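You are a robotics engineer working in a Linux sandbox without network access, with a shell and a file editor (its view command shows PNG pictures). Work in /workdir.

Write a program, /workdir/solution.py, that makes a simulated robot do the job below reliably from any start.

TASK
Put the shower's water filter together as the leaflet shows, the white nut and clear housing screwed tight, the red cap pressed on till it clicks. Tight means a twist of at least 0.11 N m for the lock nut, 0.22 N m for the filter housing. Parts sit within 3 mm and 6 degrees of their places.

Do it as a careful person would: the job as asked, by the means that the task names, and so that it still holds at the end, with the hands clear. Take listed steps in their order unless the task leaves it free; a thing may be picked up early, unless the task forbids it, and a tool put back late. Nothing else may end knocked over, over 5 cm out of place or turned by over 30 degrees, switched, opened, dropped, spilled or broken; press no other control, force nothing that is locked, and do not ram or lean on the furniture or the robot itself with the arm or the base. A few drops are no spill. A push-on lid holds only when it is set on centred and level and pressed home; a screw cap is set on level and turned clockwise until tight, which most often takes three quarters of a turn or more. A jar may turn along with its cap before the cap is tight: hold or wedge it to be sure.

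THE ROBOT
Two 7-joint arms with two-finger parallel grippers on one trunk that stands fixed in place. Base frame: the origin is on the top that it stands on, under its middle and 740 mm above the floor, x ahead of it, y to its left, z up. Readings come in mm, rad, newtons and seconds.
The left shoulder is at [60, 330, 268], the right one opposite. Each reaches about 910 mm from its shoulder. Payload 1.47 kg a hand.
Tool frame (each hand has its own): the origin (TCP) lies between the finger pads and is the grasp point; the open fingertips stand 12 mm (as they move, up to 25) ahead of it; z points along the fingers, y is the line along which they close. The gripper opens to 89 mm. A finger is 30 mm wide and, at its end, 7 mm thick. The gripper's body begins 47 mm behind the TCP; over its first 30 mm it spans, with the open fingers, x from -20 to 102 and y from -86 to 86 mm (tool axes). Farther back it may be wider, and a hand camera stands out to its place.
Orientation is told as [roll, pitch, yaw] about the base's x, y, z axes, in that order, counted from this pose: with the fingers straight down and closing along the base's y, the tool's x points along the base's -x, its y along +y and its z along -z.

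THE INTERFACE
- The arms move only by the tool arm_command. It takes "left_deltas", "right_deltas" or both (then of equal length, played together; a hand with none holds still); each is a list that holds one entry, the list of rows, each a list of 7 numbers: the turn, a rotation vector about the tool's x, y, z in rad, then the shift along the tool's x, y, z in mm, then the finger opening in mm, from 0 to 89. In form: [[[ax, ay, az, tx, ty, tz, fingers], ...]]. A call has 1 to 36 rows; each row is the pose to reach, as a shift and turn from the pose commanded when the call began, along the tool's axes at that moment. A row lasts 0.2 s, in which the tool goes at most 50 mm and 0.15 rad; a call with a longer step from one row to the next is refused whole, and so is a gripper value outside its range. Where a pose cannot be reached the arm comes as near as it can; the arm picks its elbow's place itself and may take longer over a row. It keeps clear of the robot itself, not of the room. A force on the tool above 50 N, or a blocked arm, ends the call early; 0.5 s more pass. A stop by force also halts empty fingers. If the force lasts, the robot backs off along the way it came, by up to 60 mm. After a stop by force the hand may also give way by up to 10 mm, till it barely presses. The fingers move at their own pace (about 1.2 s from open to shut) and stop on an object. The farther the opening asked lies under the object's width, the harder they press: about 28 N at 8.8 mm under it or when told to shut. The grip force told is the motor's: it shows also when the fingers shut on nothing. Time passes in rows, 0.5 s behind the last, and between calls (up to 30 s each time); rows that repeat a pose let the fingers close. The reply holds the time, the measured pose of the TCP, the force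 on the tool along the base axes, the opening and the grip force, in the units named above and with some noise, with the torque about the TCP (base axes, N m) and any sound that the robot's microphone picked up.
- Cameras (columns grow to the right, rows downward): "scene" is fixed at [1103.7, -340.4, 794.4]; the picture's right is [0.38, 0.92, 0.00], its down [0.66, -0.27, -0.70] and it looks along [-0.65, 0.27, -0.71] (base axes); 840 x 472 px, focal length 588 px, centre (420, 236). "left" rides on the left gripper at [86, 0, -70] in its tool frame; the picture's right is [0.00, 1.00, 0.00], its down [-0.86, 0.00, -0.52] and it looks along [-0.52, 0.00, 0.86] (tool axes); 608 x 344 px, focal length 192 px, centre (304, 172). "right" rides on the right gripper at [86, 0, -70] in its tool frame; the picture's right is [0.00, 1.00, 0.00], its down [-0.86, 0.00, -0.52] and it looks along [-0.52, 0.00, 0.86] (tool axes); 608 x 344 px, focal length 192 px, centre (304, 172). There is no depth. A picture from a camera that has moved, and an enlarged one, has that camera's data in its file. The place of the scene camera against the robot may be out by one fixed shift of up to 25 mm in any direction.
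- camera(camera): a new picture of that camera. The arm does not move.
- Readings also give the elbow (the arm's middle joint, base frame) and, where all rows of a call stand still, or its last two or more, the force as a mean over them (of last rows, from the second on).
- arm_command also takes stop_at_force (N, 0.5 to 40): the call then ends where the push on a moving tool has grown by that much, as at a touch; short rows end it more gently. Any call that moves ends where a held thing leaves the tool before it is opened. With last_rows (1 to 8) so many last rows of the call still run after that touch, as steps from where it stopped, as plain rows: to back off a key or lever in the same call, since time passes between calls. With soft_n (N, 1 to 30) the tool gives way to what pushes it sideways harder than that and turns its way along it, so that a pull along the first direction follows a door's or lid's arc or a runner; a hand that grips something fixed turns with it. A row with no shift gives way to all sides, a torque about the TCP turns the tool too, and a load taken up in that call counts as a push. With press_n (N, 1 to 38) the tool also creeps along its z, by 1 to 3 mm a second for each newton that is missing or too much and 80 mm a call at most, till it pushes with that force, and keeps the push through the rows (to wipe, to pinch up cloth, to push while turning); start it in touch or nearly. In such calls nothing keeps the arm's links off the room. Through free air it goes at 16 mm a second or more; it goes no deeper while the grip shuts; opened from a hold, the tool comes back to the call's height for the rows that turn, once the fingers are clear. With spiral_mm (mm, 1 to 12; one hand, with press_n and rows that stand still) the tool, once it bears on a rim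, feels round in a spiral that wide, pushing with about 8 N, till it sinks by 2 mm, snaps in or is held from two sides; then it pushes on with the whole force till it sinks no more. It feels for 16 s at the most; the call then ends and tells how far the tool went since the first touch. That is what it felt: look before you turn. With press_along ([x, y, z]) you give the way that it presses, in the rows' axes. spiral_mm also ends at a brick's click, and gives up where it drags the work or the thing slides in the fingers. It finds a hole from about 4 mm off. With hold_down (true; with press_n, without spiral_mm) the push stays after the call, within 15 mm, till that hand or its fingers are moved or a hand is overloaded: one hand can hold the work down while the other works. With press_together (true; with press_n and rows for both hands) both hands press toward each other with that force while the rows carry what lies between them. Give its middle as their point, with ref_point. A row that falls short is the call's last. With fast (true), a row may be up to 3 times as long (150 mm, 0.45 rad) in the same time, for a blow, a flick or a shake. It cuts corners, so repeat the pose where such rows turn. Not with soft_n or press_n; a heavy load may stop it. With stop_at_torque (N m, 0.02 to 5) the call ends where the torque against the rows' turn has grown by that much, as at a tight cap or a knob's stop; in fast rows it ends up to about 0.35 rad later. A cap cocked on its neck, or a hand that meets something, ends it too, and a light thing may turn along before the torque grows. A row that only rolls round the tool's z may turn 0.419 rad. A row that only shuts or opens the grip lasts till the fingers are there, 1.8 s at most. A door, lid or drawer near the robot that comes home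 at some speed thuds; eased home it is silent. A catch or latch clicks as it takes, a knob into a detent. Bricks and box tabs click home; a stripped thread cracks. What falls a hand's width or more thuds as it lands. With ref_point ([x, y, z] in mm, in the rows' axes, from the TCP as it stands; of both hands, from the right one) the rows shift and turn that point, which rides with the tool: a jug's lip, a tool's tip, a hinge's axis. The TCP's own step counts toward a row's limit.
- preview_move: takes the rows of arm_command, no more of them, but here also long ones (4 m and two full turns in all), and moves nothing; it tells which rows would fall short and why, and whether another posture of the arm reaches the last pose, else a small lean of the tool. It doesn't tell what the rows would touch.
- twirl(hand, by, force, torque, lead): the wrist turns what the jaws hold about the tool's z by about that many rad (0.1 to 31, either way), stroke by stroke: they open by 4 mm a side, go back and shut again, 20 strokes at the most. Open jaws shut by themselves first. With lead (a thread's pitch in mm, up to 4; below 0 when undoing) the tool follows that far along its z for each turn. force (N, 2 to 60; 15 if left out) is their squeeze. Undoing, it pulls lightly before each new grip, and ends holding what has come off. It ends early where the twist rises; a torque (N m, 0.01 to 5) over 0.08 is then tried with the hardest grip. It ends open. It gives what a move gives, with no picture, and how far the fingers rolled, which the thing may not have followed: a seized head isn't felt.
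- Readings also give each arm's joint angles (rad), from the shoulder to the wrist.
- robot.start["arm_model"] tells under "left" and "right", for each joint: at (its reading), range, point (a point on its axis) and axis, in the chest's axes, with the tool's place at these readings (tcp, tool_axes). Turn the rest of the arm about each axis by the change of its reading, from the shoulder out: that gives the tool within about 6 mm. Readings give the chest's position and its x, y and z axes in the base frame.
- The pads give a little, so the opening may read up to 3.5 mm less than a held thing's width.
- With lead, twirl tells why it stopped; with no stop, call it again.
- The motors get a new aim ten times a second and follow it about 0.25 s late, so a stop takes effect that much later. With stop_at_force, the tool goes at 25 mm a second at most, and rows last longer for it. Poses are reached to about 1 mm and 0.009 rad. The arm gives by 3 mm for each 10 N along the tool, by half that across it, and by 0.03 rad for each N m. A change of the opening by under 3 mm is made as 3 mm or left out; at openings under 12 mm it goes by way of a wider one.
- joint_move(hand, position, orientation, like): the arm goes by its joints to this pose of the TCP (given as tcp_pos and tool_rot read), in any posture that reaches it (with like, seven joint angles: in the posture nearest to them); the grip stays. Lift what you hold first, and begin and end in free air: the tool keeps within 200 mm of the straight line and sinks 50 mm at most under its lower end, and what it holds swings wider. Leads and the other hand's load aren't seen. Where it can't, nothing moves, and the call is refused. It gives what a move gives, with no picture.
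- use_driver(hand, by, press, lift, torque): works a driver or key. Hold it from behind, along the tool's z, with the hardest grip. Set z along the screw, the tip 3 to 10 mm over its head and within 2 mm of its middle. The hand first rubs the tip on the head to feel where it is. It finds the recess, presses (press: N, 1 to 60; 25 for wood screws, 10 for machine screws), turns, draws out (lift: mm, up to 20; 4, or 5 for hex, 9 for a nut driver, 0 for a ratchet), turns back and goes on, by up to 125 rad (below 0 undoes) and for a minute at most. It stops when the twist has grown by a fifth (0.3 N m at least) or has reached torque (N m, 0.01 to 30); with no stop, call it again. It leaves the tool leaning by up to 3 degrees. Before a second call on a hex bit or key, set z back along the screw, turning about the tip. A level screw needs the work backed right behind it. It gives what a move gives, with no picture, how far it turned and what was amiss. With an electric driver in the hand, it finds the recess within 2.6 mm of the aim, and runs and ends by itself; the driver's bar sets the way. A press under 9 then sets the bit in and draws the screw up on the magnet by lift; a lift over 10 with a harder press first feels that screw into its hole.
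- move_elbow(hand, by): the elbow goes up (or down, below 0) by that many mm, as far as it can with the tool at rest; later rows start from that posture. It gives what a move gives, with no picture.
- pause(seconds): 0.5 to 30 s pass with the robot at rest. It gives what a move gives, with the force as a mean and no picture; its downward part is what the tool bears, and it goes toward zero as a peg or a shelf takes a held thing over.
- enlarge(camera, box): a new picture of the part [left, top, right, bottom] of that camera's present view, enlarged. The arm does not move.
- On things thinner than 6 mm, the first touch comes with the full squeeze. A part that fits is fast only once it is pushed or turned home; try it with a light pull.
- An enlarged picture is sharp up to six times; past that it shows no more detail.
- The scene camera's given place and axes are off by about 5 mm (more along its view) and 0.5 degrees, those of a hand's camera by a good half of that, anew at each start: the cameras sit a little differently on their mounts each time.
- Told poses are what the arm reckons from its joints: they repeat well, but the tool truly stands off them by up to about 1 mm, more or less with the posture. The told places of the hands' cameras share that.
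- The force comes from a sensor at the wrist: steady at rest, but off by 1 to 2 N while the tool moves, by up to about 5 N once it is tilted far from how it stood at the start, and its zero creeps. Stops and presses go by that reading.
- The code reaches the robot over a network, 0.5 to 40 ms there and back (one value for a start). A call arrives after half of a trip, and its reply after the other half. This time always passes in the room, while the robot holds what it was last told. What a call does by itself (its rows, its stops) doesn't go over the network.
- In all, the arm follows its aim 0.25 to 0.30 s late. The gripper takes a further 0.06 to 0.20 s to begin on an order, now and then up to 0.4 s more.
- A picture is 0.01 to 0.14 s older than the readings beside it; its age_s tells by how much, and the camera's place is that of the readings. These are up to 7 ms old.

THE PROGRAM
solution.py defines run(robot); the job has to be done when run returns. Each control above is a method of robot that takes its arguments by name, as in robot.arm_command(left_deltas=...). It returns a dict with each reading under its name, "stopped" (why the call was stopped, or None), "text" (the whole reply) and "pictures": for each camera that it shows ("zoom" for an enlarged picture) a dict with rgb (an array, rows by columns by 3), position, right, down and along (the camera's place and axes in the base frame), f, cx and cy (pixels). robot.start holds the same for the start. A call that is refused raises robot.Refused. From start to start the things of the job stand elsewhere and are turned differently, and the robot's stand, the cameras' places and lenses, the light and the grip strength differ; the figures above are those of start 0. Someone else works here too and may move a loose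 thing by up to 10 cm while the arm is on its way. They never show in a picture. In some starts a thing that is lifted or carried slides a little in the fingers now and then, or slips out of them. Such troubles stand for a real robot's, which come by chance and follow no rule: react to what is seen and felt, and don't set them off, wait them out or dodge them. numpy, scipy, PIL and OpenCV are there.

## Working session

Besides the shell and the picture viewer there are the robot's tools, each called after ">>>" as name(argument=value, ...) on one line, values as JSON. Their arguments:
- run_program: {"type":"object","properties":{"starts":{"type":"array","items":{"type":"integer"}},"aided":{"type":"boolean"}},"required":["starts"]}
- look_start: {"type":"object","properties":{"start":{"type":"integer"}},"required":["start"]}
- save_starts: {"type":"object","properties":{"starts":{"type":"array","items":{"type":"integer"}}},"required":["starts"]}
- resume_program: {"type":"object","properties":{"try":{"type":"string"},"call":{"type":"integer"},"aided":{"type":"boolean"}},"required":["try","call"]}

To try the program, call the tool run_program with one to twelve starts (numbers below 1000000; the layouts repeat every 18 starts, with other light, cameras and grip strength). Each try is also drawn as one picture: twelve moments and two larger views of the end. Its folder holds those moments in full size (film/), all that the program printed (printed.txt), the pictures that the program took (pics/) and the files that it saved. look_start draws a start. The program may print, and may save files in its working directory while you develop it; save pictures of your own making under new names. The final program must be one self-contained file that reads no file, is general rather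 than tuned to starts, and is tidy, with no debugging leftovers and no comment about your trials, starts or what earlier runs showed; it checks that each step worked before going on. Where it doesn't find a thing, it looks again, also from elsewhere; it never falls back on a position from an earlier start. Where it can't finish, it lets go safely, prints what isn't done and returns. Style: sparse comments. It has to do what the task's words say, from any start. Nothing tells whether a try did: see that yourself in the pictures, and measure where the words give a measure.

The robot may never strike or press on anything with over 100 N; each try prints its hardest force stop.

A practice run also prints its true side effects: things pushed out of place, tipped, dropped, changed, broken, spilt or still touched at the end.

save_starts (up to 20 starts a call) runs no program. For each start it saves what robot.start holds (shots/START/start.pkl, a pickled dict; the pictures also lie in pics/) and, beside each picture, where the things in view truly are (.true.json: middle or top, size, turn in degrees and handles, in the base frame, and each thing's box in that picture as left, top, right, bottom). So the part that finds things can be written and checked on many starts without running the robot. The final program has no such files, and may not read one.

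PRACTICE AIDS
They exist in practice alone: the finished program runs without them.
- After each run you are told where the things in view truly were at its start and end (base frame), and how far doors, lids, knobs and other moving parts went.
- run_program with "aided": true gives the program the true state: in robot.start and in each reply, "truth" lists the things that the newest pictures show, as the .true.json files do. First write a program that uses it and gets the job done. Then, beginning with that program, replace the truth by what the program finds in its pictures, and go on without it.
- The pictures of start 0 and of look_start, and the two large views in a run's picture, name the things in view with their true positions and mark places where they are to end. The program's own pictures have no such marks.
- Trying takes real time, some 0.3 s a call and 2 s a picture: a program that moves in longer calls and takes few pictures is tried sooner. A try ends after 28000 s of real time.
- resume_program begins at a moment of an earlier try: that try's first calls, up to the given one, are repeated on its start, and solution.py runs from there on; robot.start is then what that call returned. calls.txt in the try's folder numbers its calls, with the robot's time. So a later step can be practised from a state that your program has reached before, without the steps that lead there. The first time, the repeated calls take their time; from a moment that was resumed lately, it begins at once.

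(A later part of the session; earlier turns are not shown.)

```bash
cd /workdir; ls runs | grep '^05[01]'; cat dev/x9.py; cat dev/hook.py; for d in runs/051_start*; do echo == $d; cat $d/printed.txt | head -20; done
```

```text
050_start1
050_start2
050_start6
050_start8
051_start2
051_start6
051_start7
051_start9

def _DEV(job):
    rig = job.rig
    rig.park_both(); job.finder.survey()
    for part in (LAYERS[0], LAYERS[1], LAYERS[4]):
        try:
            job.approach(part); hand = job.hand
            xy = job.table.spots[part.name].xy; fl = job.table.floor(xy)
            opts = [(pinch_pose(part, np.r_[xy, fl + 13.2] - 8 * heading(a), a, BACKWARD), 0, []) for a in np.arange(16) * np.pi / 8]
            g = job.ease_to(part, opts, 56)
            job.stance, job.origin = Stance(0, hand, g[3], 0), np.r_[xy, fl]
            job.offset = np.array([0, 0, 30.])
            job.close_on(part, g)
            rig.move(hand, g + [0, 0, 70, 0, 0], rig.over(hand, g))
            opts = [(pinch_pose(part, np.r_[xy, fl + 13], a, 1.22), 0, []) for a in np.arange(16) * np.pi / 8]
            r = job.ease_to(part, opts, 56)
            rig.move(hand, r - [0, 0, 10, 0, 0], step=2, touch=2)
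            job.let_go(62)
            b = rig.arms[hand].bearing(xy)
            for back, turn, z in ((45, 0, 205),):
                az = b + turn
                if rig.travel(hand, np.r_[xy - back * heading(az)[:2], z, az, LEAN], opening=89):
                    rig.look(hand, np.r_[xy, 41], 140 if back == 45 else 220)
                    _log('TRUTH', str(_T[part.name]))
            print(part.name, _T[part.name]['centre'], _T[part.name].get('tilt'))
            job.finder.upset = True; job.table.spots.pop(part.name, None); job.laid = None
            for k in range(4):
                try:
                    job.pick(part); print('picked'); job.put_back(); break
                except Retry as e:
                    print(part.name, e); job.put_back()
            job.finder.upset = False
        except (Retry, Failed) as e:
            print(part.name, e); job.put_back()


# ---------------- dev hook ----------------
import pickle as _pk, time as _tm, functools as _ft, traceback as _tb, os as _os
from PIL import Image as _Im
_L = open('log.txt', 'w'); _T = {}; _S = dict(t=0, n=0, depth=0, pic=0); _V = []
def _f(x):
    if isinstance(x, Part): return x.name
    if isinstance(x, Thread): return 'thr'
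    if isinstance(x, Stance): return f'St({x.cost:.1f},{x.hand[0]},{x.azimuth:.2f},{x.side})'
    if isinstance(x, np.ndarray): return str(np.round(x, 2).tolist())
    if isinstance(x, (float, np.floating)): return f'{x:.3f}'
    if isinstance(x, (list, tuple)): return '[' + ','.join(_f(a) for a in x[:4]) + (f'..{len(x)}' if len(x) > 4 else '') + ']'
    if isinstance(x, dict): return '{' + ', '.join(f'{k[:9]}:{_f(v)}' for k, v in x.items()) + '}'
    if isinstance(x, View): return 'view'
    if isinstance(x, Spot): return 'Spot' + _f(list(x))
    if callable(x): return 'fn'
    return str(x)
def _log(*a):
    _L.write(f"{_S['t']:6.1f} #{_S['n']} " + ' ' * _S['depth'] + ' '.join(_f(x) for x in a) + '\n'); _L.flush()
def _wrap(cls, name, pre=True, args=True):
    fn = getattr(cls, name)
    @_ft.wraps(fn)
    def g(self, *a, **k):
        if pre: _log(name, *(a if args else ())); _S['depth'] += 1
        try: r = fn(self, *a, **k)
        except Exception as e:
            _S['depth'] -= pre; _log('!!', name, repr(e)); raise
        _S['depth'] -= pre
        if not pre: _log(name, *(a if args else ()), '->', r)
        elif r is not None: _log('<-', name, r)
        return r
    setattr(cls, name, g)
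class _Rob:
    def __init__(s, r): s._r = r; s.start = r.start; s.Refused = r.Refused; s._note(r.start)
    def _note(s, r):
        for t in r.get('truth') or []: _T[t['name']] = t
        _S['t'] = r.get('t', _S['t'])
    def __getattr__(s, name):
        fn = getattr(s._r, name)
        def g(**k):
            r = fn(**k); _S['n'] += 1; s._note(r)
            if name in ('arm_command', 'joint_move'):
                h = k.get('hand') or ('left' if 'left_deltas' in k else 'right')
                opt = {a: b for a, b in k.items() if 'deltas' not in a and a not in ('hand', 'position', 'orientation')}
                _log('  .', name[:3], h[0], len(k.get(h + '_deltas', [[]])[0]), opt or '', r[h + '_tcp_pos'], 'F', r[h + '_contact_force'], 'M', r[h + '_wrist_torque'][2], 'w', r[h + '_gripper_width'], 'j', np.array(r[h + '_joint angles']), (r['stopped'] or '')[:90], r.get('heard', ''))
            elif name == 'preview_move':
                if 'short' in r['text']: _log('  . preview', r['text'][:170])
            else:
                _S['pic'] += 1; _log('  . pic', _S['pic'], k, r.get('heard', ''))
            return r
        return g
for _c, _ns in ((Finder, 'survey glance'), (Job, 'fit stand_by calibrate refine approach pick drag unhook turn_over ease_to carry lower place sits screw press put_back measure_axis measure_hold touch_top tighten stroke'), (Rig, 'park swing')):
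    for _n in _ns.split():
        if hasattr(_c, _n): _wrap(_c, _n, args=_n not in ('ease_to', 'refine'))
_wrap(View, 'fit', False); _wrap(View, 'find', False, False); _wrap(View, 'leaflet', False, False); _wrap(View, 'find_fallen', False, False); _wrap(View, 'dark_side', False, False)
_wrap(Job, 'pickings', False, False); _wrap(Job, 'first_reached', False, False); _wrap(Rig, 'travel', False, False)
_look = Rig.look
def _look2(self, camera, point, radius):
    v = _look(self, camera, point, radius)
    if _T:
        for n, t in _T.items():
            if np.linalg.norm(np.array(t['centre'][:2]) - point[:2]) < 30 and 'tray' not in n and t.get('foot_top_z', [0, 0])[1] > point[2] - 25:
                _log('  truth', n, t['centre'], t.get('foot_top_z'), 'tilt', t.get('tilt'))
    _V.append(dict(pic=_S['pic'], n=_S['n'], camera=camera, point=point, jpg=cv2.imencode('.jpg', v.rgb, [1, 95])[1], place=v.place, axes=v.axes, f=v.f, centre=v.centre, white=v.white,
                   tcp=self.tcp(camera) if camera in HANDS else None, tool=self.tool(camera) if camera in HANDS else None))
    return v
Rig.look = _look2
def run(robot):
    t0 = _tm.time(); job = Job(_Rob(robot))
    try:
        _DEV(job) if '_DEV' in globals() else job.run()
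    except Exception:
        _log(_tb.format_exc()); print(_tb.format_exc()[-900:])
    _log('mount', {k: v * [1, 1, 1, 1e3, 1e3, 1e3] for k, v in job.rig.mount_error.items()})
    print('t', _S['t'], 'real', round(_tm.time() - t0), 'cpu', round(_tm.process_time()))
    _pk.dump(_V, open('V.pkl', 'wb'))
_Rinit = Rig.__init__
def _init(self, robot):
    if 'arm_model' not in robot.start or len(robot.start.get('pictures') or {}) < 3:
        st = dict(robot.start); base = _pk.load(open(f'/workdir/shots/{_LAYOUT}/start.pkl', 'rb')) if _os.path.exists('/workdir/shots') else None
        st['pictures'] = {c: robot.camera(camera=c)['pictures'][c] for c in ('scene', 'left', 'right')}
        print('resumed; arm_model' , 'arm_model' in st)
        if 'arm_model' not in st: st['arm_model'] = base['arm_model']
        robot.start = st
    _Rinit(self, robot)
    self.opening = {h: min(89, float(self.read(h, 'gripper_width'))) for h in HANDS}
Rig.__init__ = _init
_LAYOUT = 3
== runs/051_start2
steel strainer [498.0, -135.0, 24.0] 90
steel strainer the steel strainer lay on its side
picked
gold cartridge [566.0, -212.0, 24.0] 90
gold cartridge the gold cartridge lay on its side
gold cartridge the gold cartridge is no longer under the hand
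picked
sediment pad [643.0, -284.0, 20.0] 90
sediment pad the sediment pad lay on its side
picked
t 424.0 real 684 cpu 52
== runs/051_start6
steel strainer [332.0, -148.0, 24.0] 90
steel strainer no way to reach there was found
steel strainer no way to reach there was found
steel strainer no way to reach there was found
steel strainer no way to reach there was found
gold cartridge the fingers did not close well on the gold cartridge
sediment pad [176.0, -147.0, 24.0] 90
sediment pad the sediment pad lay on its side
picked
t 458.7 real 922 cpu 29
== runs/051_start7
steel strainer [326.0, -175.0, 24.0] 90
steel strainer the steel strainer lay on its side
picked
gold cartridge the fingers did not close well on the gold cartridge
sediment pad [169.0, -177.0, 24.0] 90
sediment pad the sediment pad is nowhere to be seen
t 332.9 real 579 cpu 70
== runs/051_start9
steel strainer [321.0, -166.0, 24.0] 90
steel strainer the steel strainer is nowhere to be seen
gold cartridge [194.0, -235.0, 24.0] 90
gold cartridge the gold cartridge lay on its side
gold cartridge the gold cartridge lay on its side
picked
sediment pad [182.0, -164.0, 24.0] 90
sediment pad the sediment pad lay on its side
picked
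t 468.8 real 779 cpu 76
```

```bash
cd /workdir; cat runs/051_start7/log.txt | cut -c1-220 | head -120; cat dev/views.py
```

```text
   4.6 #1   . arm l 16  [279.300,529.700,390.500] F [-0.200,0.000,0.000] M 0.010 w 88.800 j [0.96, -1.21, -0.66, 2.0, -0.74, 2.11, -2.9]  
   4.6 #1 survey
   4.6 #2    . pic 1 {camera:scene} 
   4.6 #2  leaflet -> [[626.0, 96.0],6.280,1.320]
   4.6 #2  find -> {lock nut:[[624.0, -113.4],0.541], sediment :[[145.2, -162.4],0.499], orange ca:[[239.0, -144.2],0.471], black car:[[314.6, -228.2],0.443], steel str:[[316.0, -147.0],0.378], gold cart:[[225.0, -246.4]
   4.6 #3    . pic 2 {camera:scene, box:[249,108,522,261]} 
   4.6 #3  find -> {sediment :[[145.0, -162.0],0.637], black car:[[314.0, -228.0],0.617], orange ca:[[238.0, -144.0],0.616], gold cart:[[225.0, -246.0],0.588], steel str:[[315.0, -146.0],0.468]}
   4.6 #4    . pic 3 {camera:scene, box:[308,267,673,472]} 
   4.6 #4  find -> {lock nut:[[624.0, -114.0],0.673], sealing r:[[642.0, -195.0],0.471], dust cap:[[687.0, -117.0],0.301], filter ho:[[762.0, -146.0],0.295]}
   4.6 #5    . pic 4 {camera:scene, box:[274,184,586,360]} 
   4.6 #5  find -> {lock nut:[[624.0, -114.0],0.682], black car:[[314.0, -228.0],0.595], steel str:[[315.0, -146.0],0.464], water fil:[[457.0, -96.0],0.242]}
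   4.6 #5 approach steel strainer
   4.6 #5  pickings -> [St(3.4,r,1.76,0),St(3.5,r,1.93,0),St(3.6,r,1.58,0),St(3.9,r,1.41,0)..50]
   4.6 #5  calibrate right
   4.6 #5   stand_by right
   4.6 #5    park left
   4.6 #6      . preview right hand would fall short: row 2 (row 2: joint 7 at its end (1 is at the shoulder); short by 8.0 mm and 0.017 rad; another posture of the arm reaches the last pose)
   4.6 #7      . preview right hand would fall short: row 2, 3 (row 2: joint 7 at its end (1 is at the shoulder); short by 59.0 mm and 0.07 rad; another posture of the arm reaches the last pose)
   4.6 #7    swing right [527.0, -96.0, 205.0, -3.14, 0.7]
  18.1 #8       . joi r 0 {like:[0.162,0.272,0.184,1.275..7]} [401.600,-158.800,390.100] F [0.200,0.200,-0.200] M 0.030 w 88.800 j [0.15, 0.27, 0.2, 1.27, 0.22, 2.25, -2.7]  
  18.1 #8    <- swing True
  20.0 #10      . arm r 7  [527.100,-94.700,204.400] F [0.200,-0.200,-0.700] M -0.020 w 88.800 j [0.24, 0.88, 0.22, 0.87, 0.13, 2.05, -2.68]  
  20.0 #10    travel -> True
  20.0 #10    first_reached -> St(1.0,r,-3.14,0)
  20.0 #10    glance right [457.0, -96.0] water filter base
  20.0 #11       . pic 5 {camera:right, box:[131,72,473,265]} 
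  20.0 #11       truth water filter base [465.000,-114.000,69.000] [0.000,137.000] tilt 0
  20.0 #11     find -> {steel str:[[330.0, -163.0],0.476], water fil:[[467.0, -112.0],0.249]}
  20.0 #11    <- glance True
  20.0 #11   <- stand_by [467.0, -112.0]
  25.7 #13     . arm r 23  [467.000,-112.300,215.900] F [0.500,0.100,0.200] M 0.000 w 88.800 j [0.31, -0.01, 0.18, 2.09, -0.0, 1.06, -0.0]  
  25.7 #13   travel -> True
  29.9 #14     . arm r 18  [467.200,-112.200,215.000] F [0.300,0.000,0.500] M 0.000 w 88.800 j [0.29, -0.02, 0.2, 2.1, 0.01, 1.06, 2.19]  
  29.9 #15     . pic 6 {camera:right, box:[213,91,395,194]} 
  29.9 #15     truth water filter base [465.000,-114.000,69.000] [0.000,137.000] tilt 0
  32.4 #16     . arm r 10  [434.300,-88.500,259.500] F [0.600,0.200,0.100] M 0.000 w 88.800 j [0.35, -0.1, 0.22, 2.06, 0.02, 1.19, 1.17]  
  32.4 #17     . pic 7 {camera:right, box:[219,51,387,147]} 
  32.4 #17     truth water filter base [465.000,-114.000,69.000] [0.000,137.000] tilt 0
  35.0 #18     . arm r 10  [484.900,-142.400,190.300] F [-0.300,0.200,0.400] M 0.000 w 88.800 j [0.29, 0.03, 0.12, 2.12, -0.0, 1.0, -0.13]  
  35.0 #19     . pic 8 {camera:right, box:[169,94,371,208]} 
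  35.0 #19     truth water filter base [465.000,-114.000,69.000] [0.000,137.000] tilt 0
  37.5 #20     . arm r 9  [432.100,-109.700,214.900] F [-0.100,0.200,0.100] M 0.000 w 88.800 j [0.36, -0.12, 0.17, 2.21, 0.02, 1.04, -1.0]  
  37.5 #21     . pic 9 {camera:right, box:[242,93,423,195]} 
  37.5 #21     truth water filter base [465.000,-114.000,69.000] [0.000,137.000] tilt 0
  40.2 #22     . arm r 11  [444.600,-102.400,259.600] F [0.200,-0.200,-0.100] M 0.000 w 88.800 j [0.42, -0.09, 0.12, 2.05, 0.01, 1.18, -2.19]  
  40.2 #23     . pic 10 {camera:right, box:[230,105,378,188]} 
  40.2 #23     truth water filter base [465.000,-114.000,69.000] [0.000,137.000] tilt 0
  40.2 #23   refine
  40.2 #23    fit [467.0, -112.0] [[33.700,5],[28.400,23],[23.600,41.600],[5.300,137]] 14 -> [[462.8, -110.3],0.410]
  40.2 #23    fit [462.8, -110.3] [[5.300,137]] 3.600 -> [[463.0, -110.5],0.722]
  40.2 #23    fit [462.8, -110.3] [[33.700,5]] 3.600 -> [[462.5, -110.2],0.448]
  40.2 #23    fit [467.0, -112.0] [[33.700,5],[28.400,23],[23.600,41.600],[5.300,137]] 14 -> [[460.6, -113.4],0.445]
  40.2 #23    fit [460.6, -113.4] [[5.300,137]] 3.600 -> [[461.1, -113.4],0.579]
  40.2 #23    fit [460.6, -113.4] [[33.700,5]] 3.600 -> [[460.5, -113.3],0.625]
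  40.2 #23    fit [467.0, -112.0] [[33.700,5],[28.400,23],[23.600,41.600],[5.300,137]] 14 -> [[462.0, -116.3],0.401]
  40.2 #23    fit [462.0, -116.3] [[5.300,137]] 3.600 -> [[461.7, -116.1],0.589]
  40.2 #23    fit [462.0, -116.3] [[33.700,5]] 3.600 -> [[462.6, -116.4],0.412]
  40.2 #23    fit [467.0, -112.0] [[33.700,5],[28.400,23],[23.600,41.600],[5.300,137]] 14 -> [[465.9, -116.6],0.281]
  40.2 #23    fit [465.9, -116.6] [[5.300,137]] 3.600 -> [[465.8, -117.0],0.607]
  40.2 #23    fit [465.9, -116.6] [[33.700,5]] 3.600 -> [[464.5, -116.8],0.298]
  40.2 #23    fit [467.0, -112.0] [[33.700,5],[28.400,23],[23.600,41.600],[5.300,137]] 14 -> [[467.8, -112.9],0.370]
  40.2 #23    fit [467.8, -112.9] [[5.300,137]] 3.600 -> [[467.7, -113.5],0.589]
  40.2 #23    fit [467.8, -112.9] [[33.700,5]] 3.600 -> [[467.7, -112.5],0.395]
  40.2 #23   <- refine [[1.65, -1.1, 1.52, 0.0, 0.0, 0.0, 464.04, -113.64],1.668]
  40.2 #23   refine
  40.2 #23    fit [464.04, -113.64] [[33.700,5],[28.400,23],[23.600,41.600],[5.300,137]] 3 -> [[463.94, -113.54],0.429]
  40.2 #23    fit [463.94, -113.54] [[5.300,137]] 2.029 -> [[464.14, -113.74],0.723]
  40.2 #23    fit [463.94, -113.54] [[33.700,5]] 2.029 -> [[463.74, -113.14],0.462]
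  40.2 #23    fit [464.04, -113.64] [[33.700,5],[28.400,23],[23.600,41.600],[5.300,137]] 3 -> [[463.74, -113.44],0.470]
  40.2 #23    fit [463.74, -113.44] [[5.300,137]] 2.029 -> [[464.14, -113.64],0.547]
  40.2 #23    fit [463.74, -113.44] [[33.700,5]] 2.029 -> [[463.94, -113.34],0.624]
  40.2 #23    fit [464.04, -113.64] [[33.700,5],[28.400,23],[23.600,41.600],[5.300,137]] 3 -> [[463.94, -113.74],0.438]
  40.2 #23    fit [463.94, -113.74] [[5.300,137]] 2.029 -> [[463.94, -113.44],0.599]
  40.2 #23    fit [463.94, -113.74] [[33.700,5]] 2.029 -> [[463.54, -113.64],0.400]
  40.2 #23    fit [464.04, -113.64] [[33.700,5],[28.400,23],[23.600,41.600],[5.300,137]] 3 -> [[464.34, -113.64],0.328]
  40.2 #23    fit [464.34, -113.64] [[5.300,137]] 2.029 -> [[464.04, -113.84],0.607]
  40.2 #23    fit [464.34, -113.64] [[33.700,5]] 2.029 -> [[462.94, -113.44],0.323]
  40.2 #23    fit [464.04, -113.64] [[33.700,5],[28.400,23],[23.600,41.600],[5.300,137]] 3 -> [[464.24, -113.24],0.407]
  40.2 #23    fit [464.24, -113.24] [[5.300,137]] 2.029 -> [[464.14, -113.54],0.590]
  40.2 #23    fit [464.24, -113.24] [[33.700,5]] 2.029 -> [[464.54, -112.94],0.404]
  40.2 #23   <- refine [[1.37, -0.94, 1.66, 0.0, 0.0, 0.0, 464.02, -113.61],1.425]
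  40.2 #23  park left
  44.4 #25    . arm r 11  [338.500,-210.900,205.300] F [-0.300,-1.000,0.700] M -0.050 w 88.800 j [0.21, -0.49, -0.26, 2.66, 0.62, 1.18, -2.07]  
  44.4 #25  travel -> True
  44.4 #25  first_reached -> St(3.4,r,1.76,0)
  44.4 #25  glance right [330.0, -163.0] steel strainer
  44.4 #26     . pic 11 {camera:right, box:[131,86,476,281]} 
  44.4 #26   find -> {steel str:[[327.0, -165.0],0.667], orange ca:[[252.0, -164.0],0.630], black car:[[326.0, -245.0],0.409], water fil:[[465.0, -114.0],0.223]}
  44.4 #26  <- glance True
  44.4 #26 <- approach [[327.0, -165.0],3,None]
  44.4 #26 ease_to
  47.7 #28    . arm r 11  [328.600,-166.700,204.900] F [0.700,0.100,0.000] M -0.030 w 55.900 j [0.3, -0.6, 0.43, 2.65, -0.13, 1.01, -1.62]  
  47.7 #28  travel -> True
  53.9 #29    . arm r 11 {stop_at_f:5} [328.400,-166.600,66.600] F [0.900,-0.100,0.300] M -0.030 w 55.900 j [0.08, -0.24, 0.64, 2.81, -0.41, 0.53, -1.28]  
  53.9 #29 <- ease_to [328.63, -166.63, 32.82, 2.36, -0.35]
  56.2 #30   . arm r 9 {stop_at_f:3} [328.600,-166.600,32.100] F [1.000,0.600,0.400] M -0.060 w 55.900 j [-0.04, -0.06, 0.71, 2.79, -0.73, 0.47, -1.02]  
  58.3 #31   . arm r 1  [328.800,-166.500,32.400] F [0.700,0.500,0.600] M -0.050 w 42.500 j [-0.04, -0.07, 0.71, 2.79, -0.73, 0.47, -1.01]  
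  60.1 #32   . arm r 6  [328.500,-166.400,207.900] F [0.700,0.200,0.100] M -0.040 w 42.500 j [0.27, -0.61, 0.46, 2.64, -0.11, 1.02, -1.64]  
  60.1 #32 ease_to
  60.1 #33    . preview right hand would fall short: row 7, 8 (row 7: joint 1 at its end (1 is at the shoulder); short by 8.0 mm and 0.07 rad; another posture of the arm reaches the last pose)
  66.5 #35    . arm r 29  [321.100,-150.800,207.900] F [0.900,0.200,0.000] M -0.050 w 42.500 j [-0.5, -1.03, 1.09, 2.48, 0.53, 1.31, 1.33]  
  66.5 #35  travel -> True
  73.8 #36    . arm r 12 {stop_at_f:5} [320.800,-149.900,55.200] F [3.400,0.600,-0.600] M -0.460 w 42.500 j [-0.96, -0.96, 2.13, 2.27, -0.1, 1.19, 2.28]  
  73.8 #36 <- ease_to [321.03, -150.58, 22.71, 5.11, 1.22]
  77.7 #37   . arm r 22 {stop_at_f:2} [321.100,-151.300,26.300] F [3.200,0.200,-0.200] M -0.410 w 42.500 j [-1.02, -0.99, 2.21, 2.25, -0.09, 1.14, 2.34] stopped in row 17 (right hand): the force on the tool changed by as
  78.9 #38   . arm r 1  [321.100,-151.300,26.300] F [3.300,0.200,-0.500] M -0.430 w 61.700 j [-1.02, -0.99, 2.21, 2.25, -0.09, 1.14, 2.34]  
  80.7 #39   . arm r 6  [320.800,-149.800,205.300] F [3.000,0.500,-0.600] M -0.420 w 61.700 j [-0.65, -0.68, 1.72, 2.29, -0.35, 1.45, 2.19]  
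  80.7 #40   . preview right hand would fall short: row 3 (row 3: joint 4 at its end (1 is at the shoulder); short by 13.0 mm and 0.454 rad; another posture of the arm reaches the last pose)
  80.7 #41   . preview right hand would fall short: row 5 (row 5: joint 2, 4 at its end (1 is at the shoulder); short by 11.0 mm and 0.0 rad; another posture of the arm reaches the last pose)
  80.7 #42   . preview right hand would fall short: row 6, 7, 8, 9, 10 (row 6: the arm would meet the robot's body; short by 3.0 mm and 0.244 rad; another posture of the arm reaches the last po
  80.7 #42 travel -> False
  80.7 #42 pick steel strainer
  80.7 #42  approach steel strainer
  82.1 #43     . arm r 1  [320.800,-149.800,205.200] F [3.200,0.600,-0.500] M -0.440 w 88.300 j [-0.65, -0.68, 1.72, 2.29, -0.35, 1.45, 2.19]  
  83.7 #44     . arm l 1  [279.700,529.400,390.300] F [-0.100,0.100,-0.100] M 0.000 w 88.800 j [0.96, -1.2, -0.67, 2.0, -0.74, 2.11, -2.9]  
  83.7 #44   glance right [343.82, -205.21] steel strainer 220
  83.7 #45      . pic 12 {camera:right, box:[27,32,578,344]} 
  83.7 #45    find -> {orange ca:[[250.82, -163.21],0.566], black car:[[324.82, -244.21],0.378], sealing r:[[492.82, -59.21],0.205]}
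  83.7 #45    find_fallen -> [[120.82, -217.21],1.530,0.155]
  83.7 #45   <- glance False
import sys,re,glob,pickle; sys.path.insert(0,'/workdir')
from final import *
def mk(v):
    w=View.__new__(View); w.rgb=cv2.imdecode(v['jpg'],1); w.place=v['place']; w.axes=v['axes']; w.f=v['f']; w.centre=v['centre']; w.white=v['white']; w.size=np.array(w.rgb.shape[1::-1]); return w
def load(d):
    V={v['pic']:v for v in pickle.load(open(d+'/V.pkl','rb'))}; st=[]; cur=None; out=[]; last=None
    for l in open(d+'/log.txt'):
        m=re.match(r' *[\d.]+ #\d+ ( *)(\S+) ?(.*)',l)
        if not m: continue
        dep,w,rest=len(m.group(1)),m.group(2),m.group(3)
        if w=='fit' and dep==0: cur=[p for p in PARTS if p.name==rest.strip()][0]
        if w=='lower': ctx='lower'
        if w in('glance','calibrate','pick','sits','measure_axis','measure_hold','survey'): ctx=w
        if w=='<-' and rest.startswith('approach'): ctx='pick'
        if w=='<-' and rest.startswith('stand_by'): ctx='calibrate'
        if w=='.' and rest.startswith('pic '):
            n=int(rest.split()[1]); last=None
            if n in V: last=dict(V[n],ctx=ctx,part=cur,truth={},run=d); out.append(last)
        if w=='truth' and last:
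            name=rest.split(' [')[0]; last['truth'][name]=list(map(float,re.findall(r'-?\d+\.?\d*',rest)))
    return out
def runs(*pats): return sorted(sum((glob.glob(f'/workdir/runs/{p}*') for p in pats),[]))
```

```bash
cd /workdir; for d in runs/051_start* runs/050_start*; do echo == $d; grep -E "glance|find_fallen|^ *[0-9.]+ #[0-9]+ (pick|TRUTH)|!!" $d/log.txt | grep -vE "<- glance" | cut -c1-150 | awk '{ $1=""; print }' | grep -E "fallen|pick|TRUTH|!!" | head -60; done
```

```text
== runs/051_start2
 #42 TRUTH {'name': 'steel strainer', 'centre': [498.0, -135.0, 24.0], 'size': [43.0, 41.0, 10.0], 'yaw': -91.0, 'tilt': 90, 'foot_top_z': [-2.0
 #42 pick steel strainer
 #44 find_fallen -> [[497.69, -133.52],3.120,0.149]
 #53 find_fallen -> [[416.9, -529.83],0.110,0.132]
 #56 find_fallen -> [[639.28, -143.91],0.500,0.094]
 #59 find_fallen -> [[468.4, 176.18],2.540,0.168]
 #62 find_fallen -> [[494.24, -133.95],3.160,0.200]
 #65 find_fallen -> [[496.24, -133.95],0.000,0.334]
 #83 !! pick Retry('the steel strainer lay on its side')
 #85 pick steel strainer
 #93 find_fallen -> [[493.4, -132.95],2.790,0.296]
 #125 TRUTH {'name': 'gold cartridge', 'centre': [566.0, -212.0, 24.0], 'size': [43.0, 41.0, 20.0], 'yaw': 180.0, 'tilt': 90, 'foot_top_z': [-2.
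 #125 pick gold cartridge
 #126 find_fallen -> [[565.2, -209.56],1.580,0.316]
 #129 find_fallen -> [[564.2, -209.56],1.560,0.404]
 #141 !! pick Retry('the gold cartridge lay on its side')
 #142 pick gold cartridge
 #145 find_fallen -> [[565.84, -206.04],1.260,0.256]
 #149 !! pick Retry('the gold cartridge is no longer under the hand')
 #151 pick gold cartridge
 #154 find_fallen -> [[509.84, -281.04],1.410,0.282]
 #157 find_fallen -> [[512.84, -271.04],1.310,0.247]
 #189 TRUTH {'name': 'sediment pad', 'centre': [643.0, -284.0, 20.0], 'size': [43.0, 41.0, 10.0], 'yaw': -25.0, 'tilt': 90, 'foot_top_z': [-9.0,
 #189 pick sediment pad
 #190 find_fallen -> [[641.04, -281.95],1.140,0.197]
 #193 find_fallen -> [[642.04, -281.95],1.150,0.296]
 #205 !! pick Retry('the sediment pad lay on its side')
 #206 pick sediment pad
 #209 find_fallen -> [[668.9, -281.78],0.250,0.025]
== runs/051_start6
 #43 TRUTH {'name': 'steel strainer', 'centre': [332.0, -148.0, 24.0], 'size': [43.0, 41.0, 10.0], 'yaw': 0.0, 'tilt': 90, 'foot_top_z': [-5.0,
 #43 pick steel strainer
 #44 find_fallen -> [[111.52, -346.79],-0.040,0.197]
 #89 !! first_reached Retry('no way to reach there was found')
 #89 !! approach Retry('no way to reach there was found')
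 #89 !! pick Retry('no way to reach there was found')
 #90 pick steel strainer
 #143 !! first_reached Retry('no way to reach there was found')
 #143 !! approach Retry('no way to reach there was found')
 #143 !! pick Retry('no way to reach there was found')
 #144 pick steel strainer
 #209 !! first_reached Retry('no way to reach there was found')
 #209 !! approach Retry('no way to reach there was found')
 #209 !! pick Retry('no way to reach there was found')
 #210 pick steel strainer
 #257 !! first_reached Retry('no way to reach there was found')
 #257 !! approach Retry('no way to reach there was found')
 #257 !! pick Retry('no way to reach there was found')
 #296 TRUTH {'name': 'sediment pad', 'centre': [176.0, -147.0, 24.0], 'size': [43.0, 41.0, 10.0], 'yaw': 0.0, 'tilt': 90, 'foot_top_z': [4.0, 45
 #296 pick sediment pad
 #298 find_fallen -> [[175.37, -147.73],1.610,0.171]
 #306 find_fallen -> [[177.37, -146.73],1.600,0.298]
 #318 !! pick Retry('the sediment pad lay on its side')
 #319 pick sediment pad
 #322 find_fallen -> [[190.13, -68.89],0.210,0.098]
== runs/051_start7
 #42 pick steel strainer
 #45 find_fallen -> [[120.82, -217.21],1.530,0.155]
 #54 find_fallen -> [[431.74, -177.04],2.540,0.148]
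 #57 find_fallen -> [[623.11, -137.13],2.080,0.243]
 #60 find_fallen -> [[560.11, -245.13],1.640,0.115]
 #63 find_fallen -> [[445.23, -12.03],1.880,0.189]
 #66 find_fallen -> [[324.07, -174.16],1.970,0.244]
 #69 find_fallen -> [[325.07, -173.16],2.030,0.259]
 #81 !! pick Retry('the steel strainer lay on its side')
 #82 pick steel strainer
 #85 find_fallen -> [[401.31, -179.28],1.560,0.208]
 #126 pick sediment pad
 #128 find_fallen -> [[167.3, -184.85],2.930,0.120]
 #141 find_fallen -> [[497.74, -374.04],0,-1]
 #144 find_fallen -> [[719.11, -297.13],0,-1]
 #147 find_fallen -> [[654.23, -43.03],0,-1]
 #150 find_fallen -> [[446.07, -119.16],0,-1]
 #155 find_fallen -> [[432.9, 139.88],0,-1]
 #161 find_fallen -> [[717.87, 419.81],1.780,-0.003]
 #164 find_fallen -> [[719.24, 296.9],0,-1]
 #167 find_fallen -> [[654.36, 42.81],0,-1]
 #170 find_fallen -> [[446.2, 118.94],0,-1]
 #173 find_fallen -> [[433.03, -140.11],0,-1]
 #179 !! pickings Failed('the sediment pad is nowhere to be seen')
 #179 !! approach Failed('the sediment pad is nowhere to be seen')
 #179 !! pick Failed('the sediment pad is nowhere to be seen')
== runs/051_start9
 #38 TRUTH {'name': 'steel strainer', 'centre': [321.0, -166.0, 24.0], 'size': [43.0, 41.0, 10.0], 'yaw': -1.0, 'tilt': 90, 'foot_top_z': [-2.0,
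 #38 pick steel strainer
 #40 find_fallen -> [[459.76, 46.29],1.990,0.190]
 #49 find_fallen -> [[445.8, -188.93],1.800,0.137]
 #52 find_fallen -> [[575.18, -93.01],1.300,0.186]
 #55 find_fallen -> [[433.3, 101.08],2.250,0.118]
 #58 find_fallen -> [[221.14, 8.95],2.710,0.225]
 #63 find_fallen -> [[187.14, 118.95],1.000,0.097]
 #68 find_fallen -> [[207.97, 62.0],1.160,0.130]
 #73 find_fallen -> [[414.8, 151.93],1.310,0.102]
 #76 find_fallen -> [[921.18, 393.01],0.290,0.043]
 #79 find_fallen -> [[450.3, -153.08],3.030,0.125]
 #82 find_fallen -> [[367.14, 274.05],2.000,0.148]
 #85 find_fallen -> [[406.97, 80.0],1.650,0.177]
 #91 !! pickings Failed('the steel strainer is nowhere to be seen')
 #91 !! approach Failed('the steel strainer is nowhere to be seen')
 #91 !! pick Failed('the steel strainer is nowhere to be seen')
 #110 find_fallen -> [[188.76, -237.71],0.170,0.240]
 #131 pick gold cartridge
 #133 find_fallen -> [[193.39, -234.75],2.380,0.340]
 #136 find_fallen -> [[193.39, -234.75],2.340,0.428]
 #148 !! pick Retry('the gold cartridge lay on its side')
 #149 pick gold cartridge
 #152 find_fallen -> [[348.99, -331.95],1.270,0.367]
 #164 !! pick Retry('the gold cartridge lay on its side')
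 #165 pick gold cartridge
 #168 find_fallen -> [[353.62, -342.46],2.070,0.151]
 #201 pick sediment pad
 #203 find_fallen -> [[182.6, -164.64],1.240,0.167]
 #206 find_fallen -> [[183.6, -164.64],1.170,0.229]
 #220 !! pick Retry('the sediment pad lay on its side')
 #221 pick sediment pad
 #224 find_fallen -> [[206.1, -70.85],2.880,0.038]
== runs/050_start1
 #60 !! ease_to Retry('no way to shift the sediment pad was found')
== runs/050_start2
 #42 TRUTH {'name': 'steel strainer', 'centre': [498.0, -134.0, 24.0], 'size': [43.0, 41.0, 10.0], 'yaw': -91.0, 'tilt': 90, 'foot_top_z': [-2.0
 #45 TRUTH {'name': 'steel strainer', 'centre': [498.0, -134.0, 24.0], 'size': [43.0, 41.0, 10.0], 'yaw': -91.0, 'tilt': 90, 'foot_top_z': [-2.0
 #48 TRUTH {'name': 'steel strainer', 'centre': [498.0, -134.0, 24.0], 'size': [43.0, 41.0, 10.0], 'yaw': -91.0, 'tilt': 90, 'foot_top_z': [-2.0
 #51 TRUTH {'name': 'steel strainer', 'centre': [498.0, -134.0, 24.0], 'size': [43.0, 41.0, 10.0], 'yaw': -91.0, 'tilt': 90, 'foot_top_z': [-2.0
 #54 TRUTH {'name': 'steel strainer', 'centre': [498.0, -134.0, 24.0], 'size': [43.0, 41.0, 10.0], 'yaw': -91.0, 'tilt': 90, 'foot_top_z': [-2.0
 #61 TRUTH {'name': 'steel strainer', 'centre': [498.0, -134.0, 24.0], 'size': [43.0, 41.0, 10.0], 'yaw': -91.0, 'tilt': 90, 'foot_top_z': [-2.0
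 #61 pick steel strainer
 #63 find_fallen -> [[463.12, -22.01],2.420,0.297]
 #72 find_fallen -> [[406.9, -538.83],1.550,0.114]
 #75 find_fallen -> [[640.28, -187.91],1.860,0.102]
 #78 find_fallen -> [[461.4, -12.82],2.430,0.276]
 #81 find_fallen -> [[496.24, -132.95],3.140,0.206]
 #84 find_fallen -> [[471.07, -24.9],0.490,0.165]
 #89 find_fallen -> [[408.9, 168.03],1.860,0.229]
 #92 find_fallen -> [[557.28, 82.11],1.480,0.103]
 #95 find_fallen -> [[472.4, 14.02],0.880,0.222]
 #98 find_fallen -> [[469.24, -24.85],0.350,0.303]
 #124 find_fallen -> [[499.24, -127.85],3.100,0.253]
 #127 find_fallen -> [[459.4, 190.41],0.880,0.182]
 #130 find_fallen -> [[499.07, -134.9],-0.020,0.251]
 #136 !! pickings Failed('the steel strainer is nowhere to be seen')
 #136 !! approach Failed('the steel strainer is nowhere to be seen')
 #136 !! pick Failed('the steel strainer is nowhere to be seen')
 #140 find_fallen -> [[618.07, -301.9],2.710,0.153]
 #155 TRUTH {'name': 'sediment pad', 'centre': [644.0, -289.0, 20.0], 'size': [43.0, 41.0, 10.0], 'yaw': -23.0, 'tilt': 90, 'foot_top_z': [-9.0,
 #158 TRUTH {'name': 'sediment pad', 'centre': [644.0, -289.0, 20.0], 'size': [43.0, 41.0, 10.0], 'yaw': -23.0, 'tilt': 90, 'foot_top_z': [-9.0,
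 #161 TRUTH {'name': 'sediment pad', 'centre': [644.0, -289.0, 20.0], 'size': [43.0, 41.0, 10.0], 'yaw': -23.0, 'tilt': 90, 'foot_top_z': [-9.0,
 #164 TRUTH {'name': 'sediment pad', 'centre': [644.0, -289.0, 20.0], 'size': [43.0, 41.0, 10.0], 'yaw': -23.0, 'tilt': 90, 'foot_top_z': [-9.0,
 #167 TRUTH {'name': 'sediment pad', 'centre': [644.0, -289.0, 20.0], 'size': [43.0, 41.0, 10.0], 'yaw': -23.0, 'tilt': 90, 'foot_top_z': [-9.0,
 #170 TRUTH {'name': 'sediment pad', 'centre': [644.0, -289.0, 20.0], 'size': [43.0, 41.0, 10.0], 'yaw': -23.0, 'tilt': 90, 'foot_top_z': [-9.0,
 #170 pick sediment pad
 #171 find_fallen -> [[645.0, -287.39],1.130,0.178]
 #174 find_fallen -> [[643.0, -286.39],1.150,0.328]
 #186 !! pick Retry('the sediment pad lay on its side')
 #187 pick sediment pad
 #190 find_fallen -> [[673.86, -286.22],0.150,0.045]
== runs/050_start6
 #43 TRUTH {'name': 'steel strainer', 'centre': [332.0, -145.0, 24.0], 'size': [43.0, 41.0, 10.0], 'yaw': 0.0, 'tilt': 90, 'foot_top_z': [-5.0,
 #46 TRUTH {'name': 'steel strainer', 'centre': [332.0, -145.0, 24.0], 'size': [43.0, 41.0, 10.0], 'yaw': 0.0, 'tilt': 90, 'foot_top_z': [-5.0,
 #49 TRUTH {'name': 'steel strainer', 'centre': [332.0, -145.0, 24.0], 'size': [43.0, 41.0, 10.0], 'yaw': 0.0, 'tilt': 90, 'foot_top_z': [-5.0,
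 #57 TRUTH {'name': 'steel strainer', 'centre': [332.0, -145.0, 24.0], 'size': [43.0, 41.0, 10.0], 'yaw': 0.0, 'tilt': 90, 'foot_top_z': [-5.0,
 #60 TRUTH {'name': 'steel strainer', 'centre': [332.0, -145.0, 24.0], 'size': [43.0, 41.0, 10.0], 'yaw': 0.0, 'tilt': 90, 'foot_top_z': [-5.0,
 #60 pick steel strainer
 #61 find_fallen -> [[331.9, -142.5],1.500,0.185]
 #72 find_fallen -> [[638.0, 64.0],2.360,0.160]
 #77 find_fallen -> [[443.8, -183.83],1.930,0.187]
 #80 find_fallen -> [[811.18, -81.91],0.970,0.150]
 #83 find_fallen -> [[847.3, -199.82],0.140,0.167]
 #86 find_fallen -> [[337.14, -144.95],1.530,0.223]
 #89 find_fallen -> [[510.97, -4.9],0.410,0.105]
 #94 find_fallen -> [[416.8, 153.03],1.720,0.103]
 #97 find_fallen -> [[942.18, 394.11],0.320,0.061]
 #100 find_fallen -> [[462.3, -109.98],0.500,0.147]
 #103 find_fallen -> [[367.14, 276.15],2.190,0.125]
 #106 find_fallen -> [[329.97, -146.9],1.540,0.231]
 #115 find_fallen -> [[636.0, 65.0],2.910,0.159]
 #115 !! pickings Failed('the steel strainer is nowhere to be seen')
 #115 !! approach Failed('the steel strainer is nowhere to be seen')
 #115 !! pick Failed('the steel strainer is nowhere to be seen')
 #119 find_fallen -> [[178.0, -142.0],1.770,0.097]
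 #139 TRUTH {'name': 'sediment pad', 'centre': [185.0, -146.0, 24.0], 'size': [43.0, 41.0, 10.0], 'yaw': 0.0, 'tilt': 90, 'foot_top_z': [-5.0, 5
 #142 TRUTH {'name': 'sediment pad', 'centre': [185.0, -146.0, 24.0], 'size': [43.0, 41.0, 10.0], 'yaw': 0.0, 'tilt': 90, 'foot_top_z': [-5.0, 5
 #145 TRUTH {'name': 'sediment pad', 'centre': [185.0, -146.0, 24.0], 'size': [43.0, 41.0, 10.0], 'yaw': 0.0, 'tilt': 90, 'foot_top_z': [-5.0, 5
 #157 TRUTH {'name': 'sediment pad', 'centre': [185.0, -146.0, 24.0], 'size': [43.0, 41.0, 10.0], 'yaw': 0.0, 'tilt': 90, 'foot_top_z': [-5.0, 5
 #160 TRUTH {'name': 'sediment pad', 'centre': [185.0, -146.0, 24.0], 'size': [43.0, 41.0, 10.0], 'yaw': 0.0, 'tilt': 90, 'foot_top_z': [-5.0, 5
 #160 pick sediment pad
 #161 find_fallen -> [[184.64, -143.03],1.560,0.150]
 #164 find_fallen -> [[185.64, -145.03],1.620,0.299]
 #176 !! pick Retry('the sediment pad lay on its side')
 #177 pick sediment pad
 #180 find_fallen -> [[191.89, -145.81],0.410,0.284]
 #192 !! pick Retry('the sediment pad lay on its side')
 #193 pick sediment pad
 #196 find_fallen -> [[195.86, -141.72],0.740,0.249]
 #208 !! pick Retry('the sediment pad lay on its side')
 #209 pick sediment pad
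 #212 find_fallen -> [[200.11, -140.5],0.460,0.225]
 #224 !! pick Retry('the sediment pad lay on its side')
== runs/050_start8
 #44 TRUTH {'name': 'steel strainer', 'centre': [319.0, -133.0, 24.0], 'size': [43.0, 41.0, 10.0], 'yaw': -113.0, 'tilt': 90, 'foot_top_z': [-2.
 #47 TRUTH {'name': 'steel strainer', 'centre': [319.0, -133.0, 24.0], 'size': [43.0, 41.0, 10.0], 'yaw': -113.0, 'tilt': 90, 'foot_top_z': [-2.
 #50 TRUTH {'name': 'steel strainer', 'centre': [319.0, -133.0, 24.0], 'size': [43.0, 41.0, 10.0], 'yaw': -113.0, 'tilt': 90, 'foot_top_z': [-2.
 #53 TRUTH {'name': 'steel strainer', 'centre': [319.0, -133.0, 24.0], 'size': [43.0, 41.0, 10.0], 'yaw': -113.0, 'tilt': 90, 'foot_top_z': [-2.
 #56 TRUTH {'name': 'steel strainer', 'centre': [319.0, -133.0, 24.0], 'size': [43.0, 41.0, 10.0], 'yaw': -113.0, 'tilt': 90, 'foot_top_z': [-2.
 #56 pick steel strainer
 #58 find_fallen -> [[242.63, -290.38],2.970,0.127]
 #67 find_fallen -> [[443.9, -215.93],0.460,0.128]
 #70 find_fallen -> [[642.28, -144.01],0.690,0.261]
 #73 find_fallen -> [[859.4, -206.92],0.180,0.187]
 #76 find_fallen -> [[293.24, 7.95],2.490,0.150]
 #79 find_fallen -> [[512.07, 16.0],0.710,0.102]
 #85 find_fallen -> [[439.9, 208.93],2.680,0.106]
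 #88 find_fallen -> [[572.28, 201.01],0.240,0.080]
 #91 find_fallen -> [[449.4, -145.08],2.790,0.171]
 #94 find_fallen -> [[483.24, -84.95],1.790,0.170]
 #97 find_fallen -> [[317.07, -134.0],2.760,0.264]
 #103 !! pickings Failed('the steel strainer is nowhere to be seen')
 #103 !! approach Failed('the steel strainer is nowhere to be seen')
 #103 !! pick Failed('the steel strainer is nowhere to be seen')
 #107 find_fallen -> [[240.07, -208.0],2.140,0.083]
 #126 TRUTH {'name': 'sediment pad', 'centre': [242.0, -194.0, 24.0], 'size': [43.0, 41.0, 10.0], 'yaw': 46.0, 'tilt': 90, 'foot_top_z': [-2.0,
 #135 TRUTH {'name': 'sediment pad', 'centre': [242.0, -194.0, 24.0], 'size': [43.0, 41.0, 10.0], 'yaw': 46.0, 'tilt': 90, 'foot_top_z': [-2.0,
 #139 TRUTH {'name': 'sediment pad', 'centre': [242.0, -194.0, 24.0], 'size': [43.0, 41.0, 10.0], 'yaw': 46.0, 'tilt': 90, 'foot_top_z': [-2.0,
 #147 TRUTH {'name': 'sediment pad', 'centre': [242.0, -194.0, 24.0], 'size': [43.0, 41.0, 10.0], 'yaw': 46.0, 'tilt': 90, 'foot_top_z': [-2.0,
 #147 pick sediment pad
 #148 find_fallen -> [[240.73, -193.77],2.340,0.175]
 #151 find_fallen -> [[240.73, -193.77],2.320,0.183]
 #164 !! pick Retry('the sediment pad lay on its side')
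 #165 pick sediment pad
 #168 find_fallen -> [[197.71, -195.72],1.850,0.093]
```

```bash
cd /workdir; awk '/#126 pick sediment/,/#179 !! pick/' runs/051_start7/log.txt | grep -vE "  fit |truth" | cut -c1-200 | head -90
```

```text
 256.2 #126 pick sediment pad
 256.2 #126  approach sediment pad
 257.6 #127     . arm r 1  [144.300,-179.500,204.600] F [2.400,-0.900,0.900] M 0.130 w 88.800 j [2.56, -0.63, -0.17, 2.96, -0.74, 1.89, 2.68]  
 257.6 #127   glance right [204.3, -179.85] sediment pad 220
 257.6 #128      . pic 27 {camera:right, box:[27,32,579,344]} 
 257.6 #128    find -> {orange ca:[[251.3, -161.85],0.563], gold cart:[[238.3, -262.85],0.478], black car:[[324.3, -243.85],0.474], steel str:[[412.3, -176.85],0.273], sealing r:[[124.3, 17.15],0.199]
 257.6 #128    find_fallen -> [[167.3, -184.85],2.930,0.120]
 257.6 #128   <- glance False
 257.6 #128   park right
 257.6 #129      . preview right hand would fall short: row 1, 2, 3 (row 1: the arm would meet the robot's body; short by 134.0 mm and 0.454 rad; another posture of the arm reaches the last pose)
 257.6 #130      . preview right hand would fall short: row 1, 2, 3, 4 (row 1: the arm would meet the robot's body; short by 138.0 mm and 0.0 rad; another posture of the arm reaches the last pose)
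 257.6 #130    swing right [279.93, -530.11, 390.0, -0.74, 0.0]
 260.0 #131       . arm r 6  [144.800,-179.600,213.200] F [2.100,-0.500,0.700] M 0.060 w 88.800 j [2.56, -0.66, -0.16, 2.96, -0.74, 1.92, 2.66]  
 264.4 #132       . joi r 0 {like:[-0.738,-0.580,0.000,2.100..7]} [280.100,-529.800,390.300] F [0.100,0.200,0.900] M -0.010 w 88.800 j [-0.71, -0.58, -0.02, 2.1, -0.01, 1.62, 0.01]  
 264.4 #132    <- swing True
 265.2 #134      . arm r 1  [280.000,-530.500,389.400] F [0.100,0.000,0.600] M -0.010 w 88.800 j [-0.71, -0.58, -0.02, 2.1, -0.01, 1.62, 0.02]  
 265.2 #134    travel -> True
 265.2 #134   park left
 265.2 #134   survey
 265.2 #135      . pic 28 {camera:scene} 
 265.2 #135    leaflet -> [[626.0, 96.0],6.280,1.318]
 265.2 #135    find -> {lock nut:[[624.0, -113.4],0.541], orange ca:[[240.4, -142.8],0.477], black car:[[314.6, -226.8],0.428], gold cart:[[226.4, -245.0],0.364], sealing r:[[645.0, -196.0],0.359], st
 265.2 #136      . pic 29 {camera:scene, box:[250,108,523,261]} 
 265.2 #136    find -> {black car:[[314.0, -226.0],0.628], orange ca:[[239.0, -142.0],0.612], gold cart:[[226.0, -245.0],0.587], steel str:[[410.0, -160.0],0.324]}
 265.2 #137      . pic 30 {camera:scene, box:[308,267,673,472]} 
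 265.2 #137    find -> {lock nut:[[624.0, -114.0],0.673], sealing r:[[642.0, -195.0],0.467], dust cap:[[687.0, -117.0],0.299], filter ho:[[762.0, -146.0],0.298]}
 265.2 #138      . pic 31 {camera:scene, box:[275,184,587,360]} 
 265.2 #138    find -> {lock nut:[[623.0, -113.5],0.693], black car:[[314.0, -226.5],0.596], steel str:[[410.0, -159.5],0.427], water fil:[[456.0, -95.5],0.234]}
 265.2 #138   park left
 275.4 #140     . arm r 9  [427.500,-367.100,235.300] F [1.200,0.100,0.900] M -0.030 w 88.800 j [-0.19, -0.79, 0.15, 2.98, 0.29, 0.26, -0.19]  
 275.4 #140   travel -> True
 275.4 #140   glance right [497.74, -374.04] sediment pad 220
 275.4 #141      . pic 32 {camera:right, box:[62,35,545,308]} 
 275.4 #141    find -> {black car:[[324.74, -244.04],0.496], sealing r:[[650.74, -210.04],0.391]}
 275.4 #141    find_fallen -> [[497.74, -374.04],0,-1]
 275.4 #141   <- glance False
 275.4 #141   park left
 278.5 #143     . arm r 7  [649.900,-299.800,235.500] F [1.300,-0.300,1.000] M 0.030 w 88.800 j [-0.32, 0.08, 0.36, 2.27, -0.14, 0.1, 0.11]  
 278.5 #143   travel -> True
 278.5 #143   glance right [719.11, -297.13] sediment pad 220
 278.5 #144      . pic 33 {camera:right, box:[61,36,545,310]} 
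 278.5 #144    find -> {dust cap:[[690.11, -133.13],0.405], sealing r:[[648.11, -210.13],0.328], filter ho:[[765.11, -160.13],0.176]}
 278.5 #144    find_fallen -> [[719.11, -297.13],0,-1]
 278.5 #144   <- glance False
 278.5 #144   park left
 281.9 #146     . arm r 7  [590.700,-74.300,235.800] F [0.900,-0.500,1.000] M 0.080 w 88.800 j [-0.1, 0.08, 0.54, 2.27, -0.16, 0.1, 0.12]  
 281.9 #146   travel -> True
 281.9 #146   glance right [654.23, -43.03] sediment pad 220
 281.9 #147      . pic 34 {camera:right, box:[62,35,545,308]} 
 281.9 #147    find -> {lock nut:[[628.23, -130.03],0.596], dust cap:[[691.23, -133.03],0.391], sealing r:[[652.23, -215.03],0.187], filter ho:[[766.23, -162.03],0.147]}
 281.9 #147    find_fallen -> [[654.23, -43.03],0,-1]
 281.9 #147   <- glance False
 281.9 #147   park left
 285.3 #149     . arm r 7  [384.400,-152.300,235.100] F [1.000,-0.300,1.000] M 0.080 w 88.800 j [0.23, -0.81, 0.4, 2.94, 0.7, 0.32, -0.48]  
 285.3 #149   travel -> True
 285.3 #149   glance right [446.07, -119.16] sediment pad 220
 285.3 #150      . pic 35 {camera:right, box:[61,35,546,309]} 
 285.3 #150    find -> {lock nut:[[629.07, -130.16],0.552], orange ca:[[252.07, -162.16],0.525], black car:[[325.07, -244.16],0.427], sealing r:[[652.07, -213.16],0.389], water fil:[[464.07, -114.16],
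 285.3 #150    find_fallen -> [[446.07, -119.16],0,-1]
 285.3 #150   <- glance False
 285.3 #150   park left
 285.3 #150   swing right [389.39, 85.05, 235.0, 0.9, 0.7]
 288.4 #151      . arm r 5  [385.000,-152.500,390.300] F [0.300,-0.500,0.700] M 0.050 w 88.800 j [0.05, -0.95, 0.31, 2.56, 0.49, 0.84, -0.38]  
 290.2 #152      . joi r 0 {like:[0.900,-0.301,0.000,2.190..7]} [389.100,85.400,389.900] F [0.200,-1.300,1.500] M 0.090 w 88.800 j [0.87, -0.3, 0.02, 2.19, 0.02, 0.55, -0.01]  
 290.2 #152   <- swing True
 291.8 #154     . arm r 5  [389.300,84.800,235.300] F [0.300,-0.800,1.400] M 0.070 w 88.800 j [0.86, -0.12, 0.04, 2.48, 0.03, 0.07, -0.02]  
 291.8 #154   travel -> True
 291.8 #154   glance right [432.9, 139.88] sediment pad 220
 291.8 #155      . pic 36 {camera:right, box:[61,35,545,309]} 
 291.8 #155    find -> {filter ho:[[543.9, -42.12],0.132]}
 291.8 #155    find_fallen -> [[432.9, 139.88],0,-1]
 291.8 #155   <- glance False
 291.8 #155   park right
 297.1 #157      . arm r 17  [278.700,-530.100,390.700] F [0.000,0.000,0.800] M -0.010 w 88.800 j [0.05, -0.7, -0.48, 2.09, -0.3, 1.7, 0.37]  
 297.1 #157    travel -> True
 297.1 #157   park right
 297.1 #158     . preview left hand would fall short: row 2, 3, 4, 5, 6 (row 2: the arm would meet the robot's body; short by 6.0 mm and 0.07 rad; another posture of the arm reaches the last pose)
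 303.1 #160     . arm l 27  [427.900,366.300,234.500] F [-0.200,0.200,-0.900] M -0.030 w 88.800 j [-0.06, -0.79, -0.07, 2.98, -0.13, 0.25, 0.1]  
 303.1 #160   travel -> True
 303.1 #160   glance left [497.87, 373.81] sediment pad 220
 303.1 #161      . pic 37 {camera:left, box:[61,33,547,308]} 
 303.1 #161    find -> {}
 303.1 #161    find_fallen -> [[717.87, 419.81],1.780,-0.003]
 303.1 #161   <- glance False
 303.1 #161   park right
 306.2 #163     . arm l 7  [649.600,300.300,235.000] F [-0.200,0.000,-0.600] M -0.020 w 88.800 j [0.09, 0.07, -0.04, 2.26, 0.02, 0.11, -0.01]  
 306.2 #163   travel -> True
 306.2 #163   glance left [719.24, 296.9] sediment pad 220
 306.2 #164      . pic 38 {camera:left, box:[62,33,547,308]} 
 306.2 #164    find -> {}
```

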